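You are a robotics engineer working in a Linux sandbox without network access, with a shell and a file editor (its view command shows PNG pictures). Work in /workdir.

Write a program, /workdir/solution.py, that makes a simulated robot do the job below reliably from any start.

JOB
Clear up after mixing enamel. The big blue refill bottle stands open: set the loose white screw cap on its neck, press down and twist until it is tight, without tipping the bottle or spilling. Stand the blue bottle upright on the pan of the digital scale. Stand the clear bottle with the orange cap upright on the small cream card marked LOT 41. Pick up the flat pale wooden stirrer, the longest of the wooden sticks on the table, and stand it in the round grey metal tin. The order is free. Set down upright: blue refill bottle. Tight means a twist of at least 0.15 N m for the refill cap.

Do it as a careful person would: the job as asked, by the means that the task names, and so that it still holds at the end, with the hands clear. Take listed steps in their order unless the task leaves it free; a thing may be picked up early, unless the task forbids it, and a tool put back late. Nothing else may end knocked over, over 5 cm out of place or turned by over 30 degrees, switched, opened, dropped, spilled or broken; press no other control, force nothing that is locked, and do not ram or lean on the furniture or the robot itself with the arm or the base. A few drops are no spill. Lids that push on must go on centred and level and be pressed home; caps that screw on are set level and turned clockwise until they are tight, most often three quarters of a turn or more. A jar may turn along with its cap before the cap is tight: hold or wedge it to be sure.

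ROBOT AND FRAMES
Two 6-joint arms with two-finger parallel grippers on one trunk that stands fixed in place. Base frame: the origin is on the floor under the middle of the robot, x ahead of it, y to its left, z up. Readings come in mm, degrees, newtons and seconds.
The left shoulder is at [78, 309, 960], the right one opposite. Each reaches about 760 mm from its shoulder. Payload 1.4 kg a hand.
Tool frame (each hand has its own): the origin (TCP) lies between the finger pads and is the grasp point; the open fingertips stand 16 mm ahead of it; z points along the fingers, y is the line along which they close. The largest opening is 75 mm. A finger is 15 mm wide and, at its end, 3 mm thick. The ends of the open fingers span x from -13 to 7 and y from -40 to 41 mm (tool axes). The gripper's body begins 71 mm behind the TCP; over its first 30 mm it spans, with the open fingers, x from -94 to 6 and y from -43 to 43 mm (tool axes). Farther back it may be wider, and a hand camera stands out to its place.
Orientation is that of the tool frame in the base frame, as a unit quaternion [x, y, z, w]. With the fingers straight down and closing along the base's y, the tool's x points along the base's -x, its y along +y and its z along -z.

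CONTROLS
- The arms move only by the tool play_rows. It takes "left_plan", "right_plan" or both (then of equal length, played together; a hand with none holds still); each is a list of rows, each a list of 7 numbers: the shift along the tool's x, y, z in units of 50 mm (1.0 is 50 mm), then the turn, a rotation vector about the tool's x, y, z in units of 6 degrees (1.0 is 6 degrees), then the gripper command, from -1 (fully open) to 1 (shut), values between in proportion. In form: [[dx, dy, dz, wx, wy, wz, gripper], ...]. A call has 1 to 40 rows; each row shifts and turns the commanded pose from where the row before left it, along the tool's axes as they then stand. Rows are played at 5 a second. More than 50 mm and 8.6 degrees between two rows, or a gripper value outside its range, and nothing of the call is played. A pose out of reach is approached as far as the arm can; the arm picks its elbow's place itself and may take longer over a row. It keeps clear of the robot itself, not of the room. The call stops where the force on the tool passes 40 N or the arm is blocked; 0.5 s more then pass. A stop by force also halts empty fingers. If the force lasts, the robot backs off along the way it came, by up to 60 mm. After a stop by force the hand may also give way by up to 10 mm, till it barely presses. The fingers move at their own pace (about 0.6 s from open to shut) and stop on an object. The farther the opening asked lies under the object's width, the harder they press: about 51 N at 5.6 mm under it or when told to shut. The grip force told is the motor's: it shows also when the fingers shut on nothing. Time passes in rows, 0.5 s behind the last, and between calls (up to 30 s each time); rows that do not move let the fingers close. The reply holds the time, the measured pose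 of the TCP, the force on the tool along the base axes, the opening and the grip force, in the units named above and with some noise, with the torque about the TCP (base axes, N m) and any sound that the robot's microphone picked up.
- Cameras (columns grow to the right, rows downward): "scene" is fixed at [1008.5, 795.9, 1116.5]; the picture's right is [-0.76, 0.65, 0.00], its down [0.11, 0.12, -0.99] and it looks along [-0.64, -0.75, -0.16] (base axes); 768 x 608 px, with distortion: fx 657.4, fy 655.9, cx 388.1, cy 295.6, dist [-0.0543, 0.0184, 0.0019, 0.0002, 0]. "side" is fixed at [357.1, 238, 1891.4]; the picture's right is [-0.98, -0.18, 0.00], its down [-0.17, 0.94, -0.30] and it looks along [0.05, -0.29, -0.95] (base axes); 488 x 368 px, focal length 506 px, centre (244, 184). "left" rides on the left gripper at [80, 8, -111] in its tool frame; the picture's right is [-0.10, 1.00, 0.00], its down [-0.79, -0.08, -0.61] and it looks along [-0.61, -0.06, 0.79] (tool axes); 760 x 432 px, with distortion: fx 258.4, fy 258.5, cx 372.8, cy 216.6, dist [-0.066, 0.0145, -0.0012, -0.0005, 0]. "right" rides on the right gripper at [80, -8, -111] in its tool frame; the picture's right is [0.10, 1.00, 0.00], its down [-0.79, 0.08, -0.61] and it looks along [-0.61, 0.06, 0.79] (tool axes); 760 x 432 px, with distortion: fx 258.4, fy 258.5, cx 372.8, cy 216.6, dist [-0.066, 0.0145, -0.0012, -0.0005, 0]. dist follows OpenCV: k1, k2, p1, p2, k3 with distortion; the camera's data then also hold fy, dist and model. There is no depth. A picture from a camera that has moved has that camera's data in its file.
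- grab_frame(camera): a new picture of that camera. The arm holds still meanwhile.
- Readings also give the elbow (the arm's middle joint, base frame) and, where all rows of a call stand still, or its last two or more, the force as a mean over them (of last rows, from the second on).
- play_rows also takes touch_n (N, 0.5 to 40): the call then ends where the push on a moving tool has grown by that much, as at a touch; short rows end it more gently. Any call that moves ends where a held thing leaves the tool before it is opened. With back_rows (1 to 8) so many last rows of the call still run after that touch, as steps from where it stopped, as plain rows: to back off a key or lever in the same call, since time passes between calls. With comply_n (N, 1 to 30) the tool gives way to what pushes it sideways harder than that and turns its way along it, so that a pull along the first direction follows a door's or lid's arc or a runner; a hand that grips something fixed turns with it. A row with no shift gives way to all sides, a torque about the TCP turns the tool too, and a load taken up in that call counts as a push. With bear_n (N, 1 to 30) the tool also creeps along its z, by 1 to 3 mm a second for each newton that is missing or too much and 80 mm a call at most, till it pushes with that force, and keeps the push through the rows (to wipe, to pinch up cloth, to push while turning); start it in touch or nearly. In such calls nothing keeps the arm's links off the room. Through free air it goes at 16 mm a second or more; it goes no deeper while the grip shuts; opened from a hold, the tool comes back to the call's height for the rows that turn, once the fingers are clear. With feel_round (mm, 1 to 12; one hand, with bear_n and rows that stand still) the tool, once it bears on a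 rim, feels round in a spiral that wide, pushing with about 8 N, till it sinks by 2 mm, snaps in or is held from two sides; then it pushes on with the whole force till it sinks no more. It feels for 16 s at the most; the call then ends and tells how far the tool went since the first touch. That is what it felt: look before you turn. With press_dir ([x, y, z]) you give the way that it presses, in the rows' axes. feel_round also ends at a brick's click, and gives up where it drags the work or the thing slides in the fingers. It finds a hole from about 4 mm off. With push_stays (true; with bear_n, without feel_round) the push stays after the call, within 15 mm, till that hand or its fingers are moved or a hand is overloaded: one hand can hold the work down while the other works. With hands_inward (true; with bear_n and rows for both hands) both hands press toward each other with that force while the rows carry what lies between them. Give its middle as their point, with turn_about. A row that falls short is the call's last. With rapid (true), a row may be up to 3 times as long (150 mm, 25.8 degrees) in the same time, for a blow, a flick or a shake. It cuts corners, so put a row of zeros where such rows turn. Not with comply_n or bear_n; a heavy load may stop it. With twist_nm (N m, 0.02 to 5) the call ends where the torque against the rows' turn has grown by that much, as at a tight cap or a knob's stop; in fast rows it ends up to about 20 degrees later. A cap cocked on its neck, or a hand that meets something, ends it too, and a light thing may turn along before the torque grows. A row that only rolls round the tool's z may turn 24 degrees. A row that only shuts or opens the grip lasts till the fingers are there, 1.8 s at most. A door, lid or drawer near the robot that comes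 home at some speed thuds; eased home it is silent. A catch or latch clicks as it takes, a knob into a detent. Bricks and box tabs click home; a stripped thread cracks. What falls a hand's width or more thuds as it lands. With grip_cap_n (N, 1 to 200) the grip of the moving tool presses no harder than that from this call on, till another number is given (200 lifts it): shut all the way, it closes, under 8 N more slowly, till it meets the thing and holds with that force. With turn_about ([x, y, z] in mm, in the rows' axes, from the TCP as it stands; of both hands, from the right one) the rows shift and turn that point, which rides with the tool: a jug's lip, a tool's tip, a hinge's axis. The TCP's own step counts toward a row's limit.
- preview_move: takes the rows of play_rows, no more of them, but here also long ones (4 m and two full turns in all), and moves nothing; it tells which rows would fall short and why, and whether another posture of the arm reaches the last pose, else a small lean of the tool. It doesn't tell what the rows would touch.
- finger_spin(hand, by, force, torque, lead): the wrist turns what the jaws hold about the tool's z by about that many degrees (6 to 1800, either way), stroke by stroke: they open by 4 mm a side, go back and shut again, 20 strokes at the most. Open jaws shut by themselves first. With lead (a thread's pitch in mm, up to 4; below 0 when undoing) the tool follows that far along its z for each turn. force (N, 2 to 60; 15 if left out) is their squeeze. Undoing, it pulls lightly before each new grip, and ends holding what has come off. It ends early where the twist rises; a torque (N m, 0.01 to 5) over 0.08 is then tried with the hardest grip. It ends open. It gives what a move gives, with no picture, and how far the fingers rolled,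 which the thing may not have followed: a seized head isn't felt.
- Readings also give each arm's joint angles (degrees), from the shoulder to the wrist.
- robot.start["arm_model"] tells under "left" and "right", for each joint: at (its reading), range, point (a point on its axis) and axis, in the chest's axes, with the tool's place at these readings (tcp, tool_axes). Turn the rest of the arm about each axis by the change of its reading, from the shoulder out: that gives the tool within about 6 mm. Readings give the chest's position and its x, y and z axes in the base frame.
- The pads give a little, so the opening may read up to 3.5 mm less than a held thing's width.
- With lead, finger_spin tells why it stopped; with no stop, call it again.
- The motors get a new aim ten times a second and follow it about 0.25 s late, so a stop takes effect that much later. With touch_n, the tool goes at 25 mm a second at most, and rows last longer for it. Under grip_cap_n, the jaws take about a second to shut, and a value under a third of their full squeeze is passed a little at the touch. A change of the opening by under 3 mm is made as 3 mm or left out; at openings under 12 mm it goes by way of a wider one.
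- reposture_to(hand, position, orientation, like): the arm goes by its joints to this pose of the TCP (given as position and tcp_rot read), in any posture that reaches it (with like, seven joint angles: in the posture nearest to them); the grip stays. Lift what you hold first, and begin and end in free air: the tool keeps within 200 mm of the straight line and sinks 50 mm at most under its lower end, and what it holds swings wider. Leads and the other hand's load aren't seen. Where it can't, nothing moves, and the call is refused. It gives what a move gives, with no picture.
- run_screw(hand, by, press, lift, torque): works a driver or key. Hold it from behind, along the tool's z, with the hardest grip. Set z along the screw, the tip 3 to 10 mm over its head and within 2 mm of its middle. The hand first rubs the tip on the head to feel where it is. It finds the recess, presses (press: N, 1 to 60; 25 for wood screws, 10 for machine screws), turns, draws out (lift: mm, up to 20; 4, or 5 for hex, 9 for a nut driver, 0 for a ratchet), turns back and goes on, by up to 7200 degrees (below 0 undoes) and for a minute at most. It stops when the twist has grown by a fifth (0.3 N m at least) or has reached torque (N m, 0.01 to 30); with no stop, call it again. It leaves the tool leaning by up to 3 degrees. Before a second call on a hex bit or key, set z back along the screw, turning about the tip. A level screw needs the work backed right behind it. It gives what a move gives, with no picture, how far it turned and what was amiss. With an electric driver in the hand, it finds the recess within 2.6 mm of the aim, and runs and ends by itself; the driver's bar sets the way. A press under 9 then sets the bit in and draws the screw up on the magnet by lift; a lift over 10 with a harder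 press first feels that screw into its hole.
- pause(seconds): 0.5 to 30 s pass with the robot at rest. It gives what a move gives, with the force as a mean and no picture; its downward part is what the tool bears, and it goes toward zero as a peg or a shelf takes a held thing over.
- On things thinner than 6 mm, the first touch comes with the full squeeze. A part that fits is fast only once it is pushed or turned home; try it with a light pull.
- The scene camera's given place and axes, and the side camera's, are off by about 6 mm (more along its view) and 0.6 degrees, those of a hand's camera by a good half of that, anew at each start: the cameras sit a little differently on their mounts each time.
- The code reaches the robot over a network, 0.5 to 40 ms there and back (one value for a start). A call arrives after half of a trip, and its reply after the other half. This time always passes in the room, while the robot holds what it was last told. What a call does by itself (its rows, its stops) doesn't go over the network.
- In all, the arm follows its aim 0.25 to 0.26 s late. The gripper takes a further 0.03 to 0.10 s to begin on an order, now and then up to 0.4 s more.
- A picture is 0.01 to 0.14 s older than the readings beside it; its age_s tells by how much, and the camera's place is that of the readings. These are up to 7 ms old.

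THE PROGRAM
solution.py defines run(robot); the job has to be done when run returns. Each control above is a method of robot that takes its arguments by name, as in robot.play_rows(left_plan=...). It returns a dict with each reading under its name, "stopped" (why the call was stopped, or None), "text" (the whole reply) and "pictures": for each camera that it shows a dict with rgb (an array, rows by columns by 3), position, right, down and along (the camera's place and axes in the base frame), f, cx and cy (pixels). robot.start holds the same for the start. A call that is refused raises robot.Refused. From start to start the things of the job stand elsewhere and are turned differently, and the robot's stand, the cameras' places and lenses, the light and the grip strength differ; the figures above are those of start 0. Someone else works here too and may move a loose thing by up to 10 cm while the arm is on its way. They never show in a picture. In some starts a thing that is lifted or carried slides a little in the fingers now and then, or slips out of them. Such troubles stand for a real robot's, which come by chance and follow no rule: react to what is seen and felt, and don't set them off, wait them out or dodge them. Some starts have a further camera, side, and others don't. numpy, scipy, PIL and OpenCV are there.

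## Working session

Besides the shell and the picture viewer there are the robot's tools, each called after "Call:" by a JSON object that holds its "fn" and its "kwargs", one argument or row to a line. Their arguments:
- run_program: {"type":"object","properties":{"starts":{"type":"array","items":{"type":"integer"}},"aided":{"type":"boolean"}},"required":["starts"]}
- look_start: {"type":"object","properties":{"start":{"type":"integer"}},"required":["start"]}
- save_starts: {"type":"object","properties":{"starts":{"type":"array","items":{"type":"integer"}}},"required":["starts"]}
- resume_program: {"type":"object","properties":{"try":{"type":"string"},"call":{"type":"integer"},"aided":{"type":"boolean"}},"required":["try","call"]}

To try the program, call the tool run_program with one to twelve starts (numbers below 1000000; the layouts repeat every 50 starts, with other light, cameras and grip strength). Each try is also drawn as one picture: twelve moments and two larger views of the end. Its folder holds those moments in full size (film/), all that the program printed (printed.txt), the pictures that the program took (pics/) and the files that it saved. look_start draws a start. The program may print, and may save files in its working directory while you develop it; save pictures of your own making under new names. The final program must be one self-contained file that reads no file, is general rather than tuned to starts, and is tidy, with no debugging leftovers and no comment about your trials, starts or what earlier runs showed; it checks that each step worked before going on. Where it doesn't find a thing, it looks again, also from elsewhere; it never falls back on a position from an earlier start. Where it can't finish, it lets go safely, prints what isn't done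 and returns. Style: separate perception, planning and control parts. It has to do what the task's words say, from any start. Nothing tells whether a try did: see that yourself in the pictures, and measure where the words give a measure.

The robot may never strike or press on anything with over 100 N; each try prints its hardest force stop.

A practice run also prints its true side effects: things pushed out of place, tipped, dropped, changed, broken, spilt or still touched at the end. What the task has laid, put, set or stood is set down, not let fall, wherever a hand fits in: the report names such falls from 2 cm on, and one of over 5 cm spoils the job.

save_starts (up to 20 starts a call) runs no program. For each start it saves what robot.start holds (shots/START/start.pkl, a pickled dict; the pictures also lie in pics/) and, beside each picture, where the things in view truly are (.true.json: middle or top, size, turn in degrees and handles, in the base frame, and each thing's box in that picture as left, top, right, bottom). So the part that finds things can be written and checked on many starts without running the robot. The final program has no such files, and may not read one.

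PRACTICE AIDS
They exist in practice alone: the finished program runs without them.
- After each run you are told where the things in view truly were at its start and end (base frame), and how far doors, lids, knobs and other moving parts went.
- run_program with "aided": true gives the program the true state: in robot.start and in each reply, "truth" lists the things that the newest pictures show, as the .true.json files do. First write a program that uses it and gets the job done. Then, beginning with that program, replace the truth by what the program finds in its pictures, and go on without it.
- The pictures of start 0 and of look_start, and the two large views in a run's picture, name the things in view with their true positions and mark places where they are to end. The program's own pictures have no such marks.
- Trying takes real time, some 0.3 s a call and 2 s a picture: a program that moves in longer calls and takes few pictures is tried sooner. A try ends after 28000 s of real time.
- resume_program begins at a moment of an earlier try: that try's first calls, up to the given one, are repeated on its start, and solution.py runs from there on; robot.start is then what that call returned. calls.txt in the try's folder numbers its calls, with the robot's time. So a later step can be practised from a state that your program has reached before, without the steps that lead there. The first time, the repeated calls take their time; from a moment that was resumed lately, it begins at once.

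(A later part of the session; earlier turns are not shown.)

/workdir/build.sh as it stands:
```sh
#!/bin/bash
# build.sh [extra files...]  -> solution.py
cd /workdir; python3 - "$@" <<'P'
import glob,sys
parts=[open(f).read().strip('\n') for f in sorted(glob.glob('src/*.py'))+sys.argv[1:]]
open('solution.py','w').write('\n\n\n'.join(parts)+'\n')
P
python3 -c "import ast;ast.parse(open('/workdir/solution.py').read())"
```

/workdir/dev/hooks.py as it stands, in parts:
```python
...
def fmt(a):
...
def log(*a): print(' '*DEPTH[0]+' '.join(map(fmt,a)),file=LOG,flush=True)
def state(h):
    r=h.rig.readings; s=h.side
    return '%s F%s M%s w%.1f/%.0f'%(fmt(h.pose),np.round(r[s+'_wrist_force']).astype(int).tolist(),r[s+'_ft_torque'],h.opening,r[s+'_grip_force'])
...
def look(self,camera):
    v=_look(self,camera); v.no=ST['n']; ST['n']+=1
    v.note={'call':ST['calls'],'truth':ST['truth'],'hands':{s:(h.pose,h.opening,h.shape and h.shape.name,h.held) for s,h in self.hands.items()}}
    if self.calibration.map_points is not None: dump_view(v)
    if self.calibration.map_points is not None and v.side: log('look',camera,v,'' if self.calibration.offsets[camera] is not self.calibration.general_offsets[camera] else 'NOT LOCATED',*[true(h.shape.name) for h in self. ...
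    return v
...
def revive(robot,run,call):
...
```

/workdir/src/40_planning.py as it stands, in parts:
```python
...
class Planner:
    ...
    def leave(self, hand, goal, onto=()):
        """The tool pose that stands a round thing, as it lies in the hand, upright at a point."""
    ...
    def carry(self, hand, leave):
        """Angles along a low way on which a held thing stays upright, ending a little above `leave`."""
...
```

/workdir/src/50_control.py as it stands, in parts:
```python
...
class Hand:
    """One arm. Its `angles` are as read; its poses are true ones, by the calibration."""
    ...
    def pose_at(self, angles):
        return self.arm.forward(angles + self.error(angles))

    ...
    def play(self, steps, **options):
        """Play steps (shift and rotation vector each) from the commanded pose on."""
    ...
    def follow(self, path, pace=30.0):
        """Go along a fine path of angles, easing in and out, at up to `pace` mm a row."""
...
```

View /workdir/runs/024_start8/film.png

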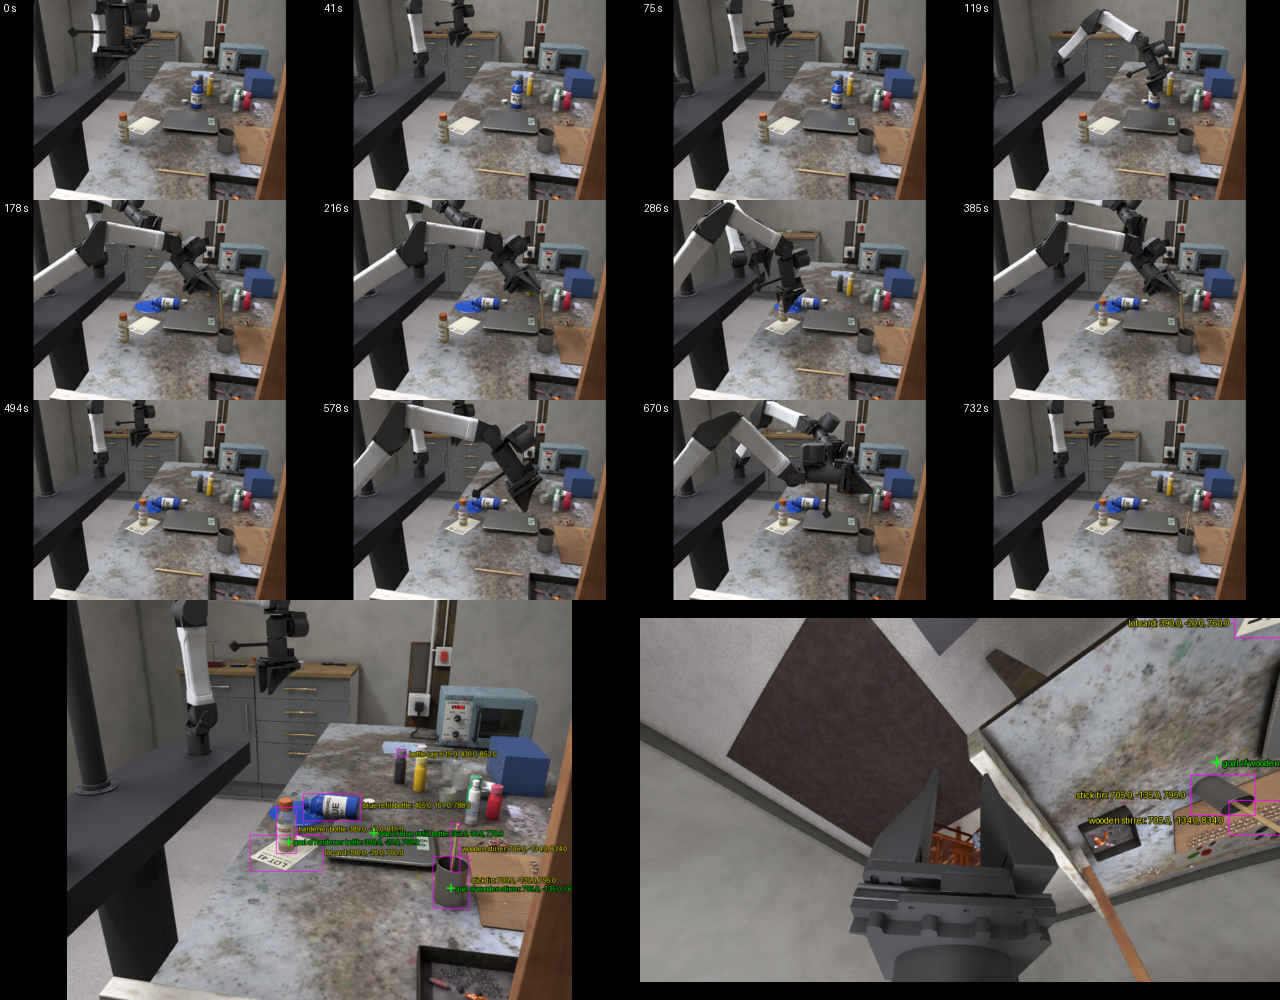

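```bash
cd /workdir; cat > dev/f3.py <<'E'
def MAIN(robot):
    j=revive(robot,'024_start8',75); ST['calls']=76; hand=j.rig.hands['left']
    log(state(hand))
    goal=np.array([404,158,759.6]); leave=j.planner.leave(hand,goal); path=j.planner.carry(hand,leave)
    log([fmt(hand.pose_at(a)) for a in path[::4]])
    steps=[]; play=Hand.play; Hand.play=lambda s,st,**k: steps.extend(st); hand.follow(path,18.0); Hand.play=play
    for k in range(0,len(steps),2):
        hand.play(steps[k:k+2]); log(k,state(hand)); j.rig.look('left')
E
./build.sh dev/hooks.py dev/f3.py
```

```text
(no output)
```

Call:
{"fn": "resume_program", "kwargs": {
  "try": "024_start8",
  "call": 76,
  "aided": true
}}

```text
start 8: the program ran to its end; ended at 124 s after 5 calls; force stops 0; side effects: refill blue is still touched; picture: runs/025_start8/film.png
truly, at the start (base frame, mm): blue refill bottle middle [601.0, 202.0, 826.0], turned 14.0 degrees; digital scale pan top [562.0, 30.0, 778.0], turned 90.0 degrees; hardener bottle middle [353.0, -152.0, 814.0], turned -58.0 degrees; lot card middle [390.0, -20.0, 760.0], turned 158.0 degrees; wooden stirrer middle [570.0, -280.0, 762.0], turned 90.0 degrees; stick tin middle [705.0, -135.0, 795.0], turned -72.0 degrees; bottle cap middle [353.0, -152.0, 864.0], turned -58.0 degrees; refill cap middle [540.0, 240.0, 768.0], turned 90.0 degrees; digital scale middle [580.0, 30.0, 769.0], turned 90.0 degrees
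truly, at the end (base frame, mm): blue refill bottle middle [533.0, 188.0, 827.0], turned 14.0 degrees; digital scale pan top [562.0, 30.0, 778.0], turned 90.0 degrees; hardener bottle middle [353.0, -152.0, 814.0], turned -58.0 degrees; lot card middle [390.0, -20.0, 760.0], turned 158.0 degrees; wooden stirrer middle [570.0, -280.0, 762.0], turned 90.0 degrees; stick tin middle [705.0, -135.0, 795.0], turned -72.0 degrees; refill cap middle [540.0, 240.0, 768.0], turned 90.0 degrees; digital scale tare button middle [666.0, 85.0, 779.0], slid to -0.0 (shut 0.0, open 2.0); digital scale middle [580.0, 30.0, 769.0], turned 90.0 degrees; bottle cap middle [670.0, 375.0, 852.0], turned 90.0 degrees; spray button middle [784.0, 187.0, 861.0], slid to -0.0 (shut 0.0, open 5.0); yellow enamel bottle middle [670.0, 375.0, 808.0], turned 90.0 degrees; used mixing cup middle [737.0, 289.0, 780.0], turned 90.0 degrees; thinner spray bottle middle [784.0, 187.0, 805.0], turned 30.0 degrees; bottle cap middle [615.0, 430.0, 852.0], turned 90.0 degrees; bottle cap middle [795.0, 252.0, 848.0], turned 90.0 degrees
truly, parts that move: digital scale tare button slides from 0 (shut) to 2 (open) mm: -0 at the start, -0 to -0 on the way, -0 at the end; spray button slides from 0 (shut) to 5 (open) mm: -0 at the start, -0 to -0 on the way, -0 at the end
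<run_path>.Setback: the left arm was stopped: stopped in row 2 (left hand): the held thing left the tool; the commanded pose is now the measured one
```

```bash
cd /workdir; cut -c1-420 runs/025_start8/log.txt | head -40
```

```text
<589.4 202.7 843.9|28.9 -5.2 y169> F[4, 0, -4] M[-0.02, 0.02, 0.02] w55.4/24
(<589.4 202.7 843.9|29.4 -5.3 y169> <589.4 202.7 843.9|29.4 -5.3 y169> <589.4 202.7 843.9|29.4 -5.3 y169> <589.4 202.7 850.9|29.4 -5.3 y169> <589.4 202.7 857.9|29.4 -5.3 y169> <497.2 180.1 857.9|28.8 -7.6 y165> <405.0 157.6 857.9|27.5 -11.0 y158> <405.0 157.6 857.9|27.5 -11.0 y158> <405.0 157.6 857.9|27.5 -11.0 y158>)
0 <587.9 202.4 857.5|29.4 -5.3 y169> F[8, -1, -5] M[-0.02, -0.11, -0.01] w55.4/25
look left v0  TRUE [588.0, 204.0, 845.0] tilt 0 yaw 14.0
2 <556.7 197.2 857.9|29.0 -6.0 y168> F[12, -2, -3] M[0.02, 0.12, -0.01] w55.4/24
look left v1  TRUE [556.0, 198.0, 846.0] tilt 0 yaw 13.0
STOP stopped in row 2 (left hand): the held thing left the tool; the commanded pose is now the measured one time: 123.6
left_position: [547.8, 184.8, 882.5]
left_tcp_rot: [0.116, 0.946, -0.032, 0.302]
left_wrist_force: [-4.5, 1.5, -0.4]
left_ft_torque: [0.0, -0.12, -0.04]
left_gripper_width: 22.1
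left_grip_force: 24.6
left_joint angles: [13.4, 31.7, 0.0, 90.7, 22.1, 90.2, -0.6]
left_elbow: [214.9, 262.8, 
Traceback (most recent call last):
  File "solution.py", line 2030, in run
    try: MAIN(robot)
         ~~~~^^^^^^^
  File "solution.py", line 2046, in MAIN
    hand.play(steps[k:k+2]); log(k,state(hand)); j.rig.look('left')
    ~~~~~~~~~^^^^^^^^^^^^^^
  File "solution.py", line 1389, in play
    raise Setback(f"the {self.side} arm was stopped: {reply['stopped']}")
<run_path>.Setback: the left arm was stopped: stopped in row 2 (left hand): the held thing left the tool; the commanded pose is now the measured one

END calls 81 time 123.60 cpu 1.05 MB 167
```

```bash
cd /workdir; for s in 35 47 6; do echo == $s; grep -B3 -E "^ *find .*\) None" runs/024_start$s/log.txt | grep -E "find .*None|close_in" | cut -c1-200 | awk 'NR<=14'; done; for s in 6 35 47 20; do echo == $s; grep -A12 "> in_place .* bottle" runs/024_start$s/log.txt | grep -E "find|in_place =" | cut -c1-200 | head -9; done
```

```text
== 35
 find white cap (v18) None clar () contr () TRUE [590.0, 190.0, 768.0] tilt 0 yaw 90.0
    find blue bottle (v20) None clar (0.10 0.05 0.19) contr (0.44 0.36 0.31) TRUE [431.0, 231.0, 826.0] tilt 0 yaw 168.0
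    find blue bottle (v20) None clar (0.06 0.06 0.15) contr (0.39 0.36 0.30) TRUE [431.0, 231.0, 826.0] tilt 0 yaw 168.0
    find blue bottle (v23) None clar (0.10 0.05 0.21) contr (0.44 0.37 0.31) TRUE [431.0, 231.0, 826.0] tilt 0 yaw 168.0
    find blue bottle (v23) None clar (0.07 0.06 0.15) contr (0.39 0.36 0.31) TRUE [431.0, 231.0, 826.0] tilt 0 yaw 168.0
    find blue bottle (v26) None clar (0.12 0.05 0.20) contr (0.44 0.38 0.31) TRUE [431.0, 231.0, 826.0] tilt 0 yaw 168.0
    find blue bottle (v26) None clar (0.07 0.06 0.15) contr (0.39 0.37 0.30) TRUE [431.0, 231.0, 826.0] tilt 0 yaw 168.0
    find blue bottle (v29) None clar (0.10 0.06 0.20) contr (0.44 0.36 0.31) TRUE [431.0, 231.0, 826.0] tilt 0 yaw 168.0
    find blue bottle (v29) None clar (0.04 0.06 0.14) contr (0.38 0.36 0.30) TRUE [431.0, 231.0, 826.0] tilt 0 yaw 168.0
    find clear bottle (v33) None clar (0.10) contr (0.32) TRUE [605.0, -226.0, 814.0] tilt 0 yaw -77.0
    find clear bottle (v33) None clar () contr () TRUE [605.0, -226.0, 814.0] tilt 0 yaw -77.0
   find tin (v49 v50 v51) None clar (0.08 0.07 0.04) contr (0.75 0.69 0.68) TRUE [740.0, -257.0, 795.0] tilt 0 yaw 78.0
   find tin (v49 v50 v51) None clar (0.09 0.05 0.03) contr (0.75 0.69 0.68) TRUE [740.0, -257.0, 795.0] tilt 0 yaw 78.0
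   find tin (v49 v50 v51) None clar (0.09 0.05 0.03) contr (0.75 0.69 0.68) TRUE [740.0, -257.0, 795.0] tilt 0 yaw 78.0
== 47
 find white cap (v18) None clar () contr () TRUE [640.0, 240.0, 768.0] tilt 0 yaw 90.0
    find white cap (v27) None clar (0.13 0.10 0.04) contr (0.46 0.37 0.36) TRUE [640.0, 240.0, 768.0] tilt 0 yaw 90.0
    find white cap (v27) None clar (0.06 0.04 0.05) contr (0.54 0.48 0.45) TRUE [640.0, 240.0, 768.0] tilt 0 yaw 90.0
    find white cap (v27) None clar () contr () TRUE [640.0, 240.0, 768.0] tilt 0 yaw 90.0
    find white cap (v30) None clar (0.12 0.06 0.09) contr (0.47 0.35 0.34) TRUE [640.0, 240.0, 768.0] tilt 0 yaw 90.0
    find white cap (v30) None clar (0.07 0.05 0.07) contr (0.53 0.46 0.46) TRUE [640.0, 240.0, 768.0] tilt 0 yaw 90.0
    find white cap (v30) None clar () contr () TRUE [640.0, 240.0, 768.0] tilt 0 yaw 90.0
    find white cap (v33) None clar (0.11 0.09 0.04) contr (0.46 0.36 0.36) TRUE [640.0, 240.0, 768.0] tilt 0 yaw 90.0
    find white cap (v33) None clar (0.07 0.04 0.05) contr (0.54 0.50 0.46) TRUE [640.0, 240.0, 768.0] tilt 0 yaw 90.0
    find white cap (v33) None clar () contr () TRUE [640.0, 240.0, 768.0] tilt 0 yaw 90.0
    find blue bottle (v44) None clar (0.09 0.04) contr (0.42 0.20) TRUE [451.0, 109.0, 826.0] tilt 0 yaw 122.0
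    find blue bottle (v44) None clar (0.06) contr (0.42) TRUE [451.0, 109.0, 826.0] tilt 0 yaw 122.0
    find blue bottle (v47) None clar (0.08 0.07) contr (0.41 0.20) TRUE [451.0, 109.0, 826.0] tilt 0 yaw 122.0
    find blue bottle (v47) None clar (0.08 0.09) contr (0.42 0.18) TRUE [451.0, 109.0, 826.0] tilt 0 yaw 122.0
== 6
 find white cap (v18) None clar () contr () TRUE [590.0, 290.0, 768.0] tilt 0 yaw 90.0
    find clear bottle (v52) None clar () contr () TRUE [608.0, -99.0, 814.0] tilt 0 yaw -122.0
    find clear bottle (v52) None clar () contr () TRUE [608.0, -99.0, 814.0] tilt 0 yaw -122.0
    find clear bottle (v55) None clar () contr () TRUE [608.0, -99.0, 814.0] tilt 0 yaw -122.0
    find clear bottle (v55) None clar () contr () TRUE [608.0, -99.0, 814.0] tilt 0 yaw -122.0
    find clear bottle (v58) None clar () contr () TRUE [608.0, -99.0, 814.0] tilt 0 yaw -122.0
    find clear bottle (v58) None clar () contr () TRUE [608.0, -99.0, 814.0] tilt 0 yaw -122.0
    find clear bottle (v61) None clar () contr () TRUE [608.0, -99.0, 814.0] tilt 0 yaw -122.0
    find clear bottle (v61) None clar () contr () TRUE [608.0, -99.0, 814.0] tilt 0 yaw -122.0
    find clear bottle (v92) None clar () contr () TRUE [608.0, -99.0, 814.0] tilt 0 yaw -122.0
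    find clear bottle (v92) None clar () contr () TRUE [608.0, -99.0, 814.0] tilt 0 yaw -122.0
    find clear bottle (v95) None clar () contr () TRUE [608.0, -99.0, 814.0] tilt 0 yaw -122.0
    find clear bottle (v95) None clar () contr () TRUE [608.0, -99.0, 814.0] tilt 0 yaw -122.0
    find clear bottle (v98) None clar () contr () TRUE [608.0, -99.0, 814.0] tilt 0 yaw -122.0
== 6
   find blue bottle (v81) <626.2 76.3 777.5|0.0 0.0 y0> clar (0.42 0.05 0.01) contr (0.54 0.27 0.21) TRUE [616.0, 79.0, 844.0] tilt 0 yaw -8.0
  find scale (v81) <609.0 77.9 760.0|0.0 0.0 y1> clar (0.19 0.13 0.19) contr (0.57 0.34 0.31) TRUE [612.0, 80.0, 778.0] tilt None yaw 90.0
 < in_place = False 
   find blue bottle (v104) <622.9 76.4 777.5|0.0 0.0 y0> clar (0.43 0.05 0.04) contr (0.55 0.26 0.21) TRUE [613.0, 79.0, 844.0] tilt 0 yaw -7.0
  find scale (v104) <613.1 78.2 760.0|0.0 0.0 y0> clar (0.22 0.15) contr (0.57 0.38) TRUE [612.0, 80.0, 778.0] tilt None yaw 90.0
 < in_place = False 
   find blue bottle (v126) <622.4 77.2 777.5|0.0 0.0 y0> clar (0.42 0.03 0.04) contr (0.55 0.27 0.22) TRUE [613.0, 80.0, 844.0] tilt 0 yaw -7.0
  find scale (v126) <613.3 78.8 760.0|0.0 0.0 y-0> clar (0.23 0.15) contr (0.57 0.39) TRUE [612.0, 80.0, 778.0] tilt None yaw 90.0
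 < in_place = False 
== 35
   find clear bottle (v58) <426.5 -96.9 760.9|0.0 0.0 y0> clar (0.39) contr (0.64) TRUE [426.0, -99.0, 815.0] tilt 0 yaw -55.0
  find card (v58) <389.0 -38.9 760.9|0.0 0.0 y90> clar (0.18 0.22 0.17) contr (0.47 0.39 0.33) TRUE [421.0, -103.0, 760.0] tilt 0 yaw -9.0
 < in_place = False 
   find clear bottle (v81) <418.6 -102.9 760.9|0.0 0.0 y0> clar (0.38) contr (0.63) TRUE [418.0, -105.0, 815.0] tilt 0 yaw -56.0
  find card (v81) <389.1 -37.3 760.9|0.0 0.0 y90> clar (0.20 0.23 0.11) contr (0.53 0.51 0.37) TRUE [421.0, -103.0, 760.0] tilt 0 yaw -9.0
 < in_place = False 
   find clear bottle (v103) <420.3 -100.9 760.9|0.0 0.0 y0> clar (0.40) contr (0.64) TRUE [420.0, -103.0, 815.0] tilt 0 yaw -55.0
  find card (v103) <389.1 -38.9 760.9|0.0 0.0 y90> clar (0.20 0.23 0.12) contr (0.51 0.48 0.37) TRUE [421.0, -103.0, 760.0] tilt 0 yaw -9.0
 < in_place = False 
== 47
   find clear bottle (v82) <514.2 -59.1 760.9|0.0 0.0 y0> clar (0.35) contr (0.63) TRUE [512.0, -61.0, 815.0] tilt 0 yaw -115.0
  find card (v82) <510.2 -59.1 760.9|0.0 0.0 y90> clar (0.55 0.06 0.02) contr (0.51 0.36 0.30) TRUE [510.0, -60.0, 760.0] tilt 0 yaw -180.0
 < in_place = True 
   find clear bottle (v94) <514.4 -59.0 760.9|0.0 0.0 y0> clar (0.37) contr (0.63) TRUE [512.0, -61.0, 815.0] tilt 0 yaw -115.0
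  find card (v94) <510.1 -59.0 760.9|0.0 0.0 y90> clar (0.55 0.06 0.03) contr (0.49 0.33 0.29) TRUE [510.0, -60.0, 760.0] tilt 0 yaw -180.0
 < in_place = True 
   find clear bottle (v106) <514.6 -58.9 760.9|0.0 0.0 y0> clar (0.36) contr (0.63) TRUE [512.0, -61.0, 815.0] tilt 0 yaw -115.0
  find card (v106) <510.0 -59.0 760.9|0.0 0.0 y90> clar (0.53 0.06 0.04) contr (0.46 0.32 0.29) TRUE [510.0, -60.0, 760.0] tilt 0 yaw -180.0
 < in_place = True 
== 20
   find clear bottle (v62) <229.2 -243.2 760.3|0.0 0.0 y0> clar (0.29) contr (0.64) TRUE [231.0, -242.0, 815.0] tilt 0 yaw 28.0
  find card (v62) <263.6 -316.3 760.3|0.0 0.0 y90> clar (0.21 0.19 0.29) contr (0.49 0.44 0.42) TRUE [231.0, -243.0, 760.0] tilt 0 yaw -54.0
 < in_place = False 
   find blue bottle (v64) <451.3 -342.4 777.8|0.0 0.0 y0> clar (0.37 0.10) contr (0.59 0.20) TRUE [455.0, -342.0, 844.0] tilt 0 yaw -86.0
  find scale (v64) <462.7 -355.7 760.3|0.0 0.0 y135> clar (0.38 0.10 0.18) contr (0.56 0.34 0.32) TRUE [454.0, -341.0, 778.0] tilt None yaw 45.0
 < in_place = True 
   find blue bottle (v67) <451.2 -342.5 777.8|0.0 0.0 y0> clar (0.37 0.10) contr (0.59 0.20) TRUE [455.0, -342.0, 844.0] tilt 0 yaw -86.0
  find scale (v67) <462.8 -355.8 760.3|0.0 0.0 y135> clar (0.38 0.10 0.18) contr (0.56 0.34 0.32) TRUE [454.0, -341.0, 778.0] tilt None yaw 45.0
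 < in_place = True 
```

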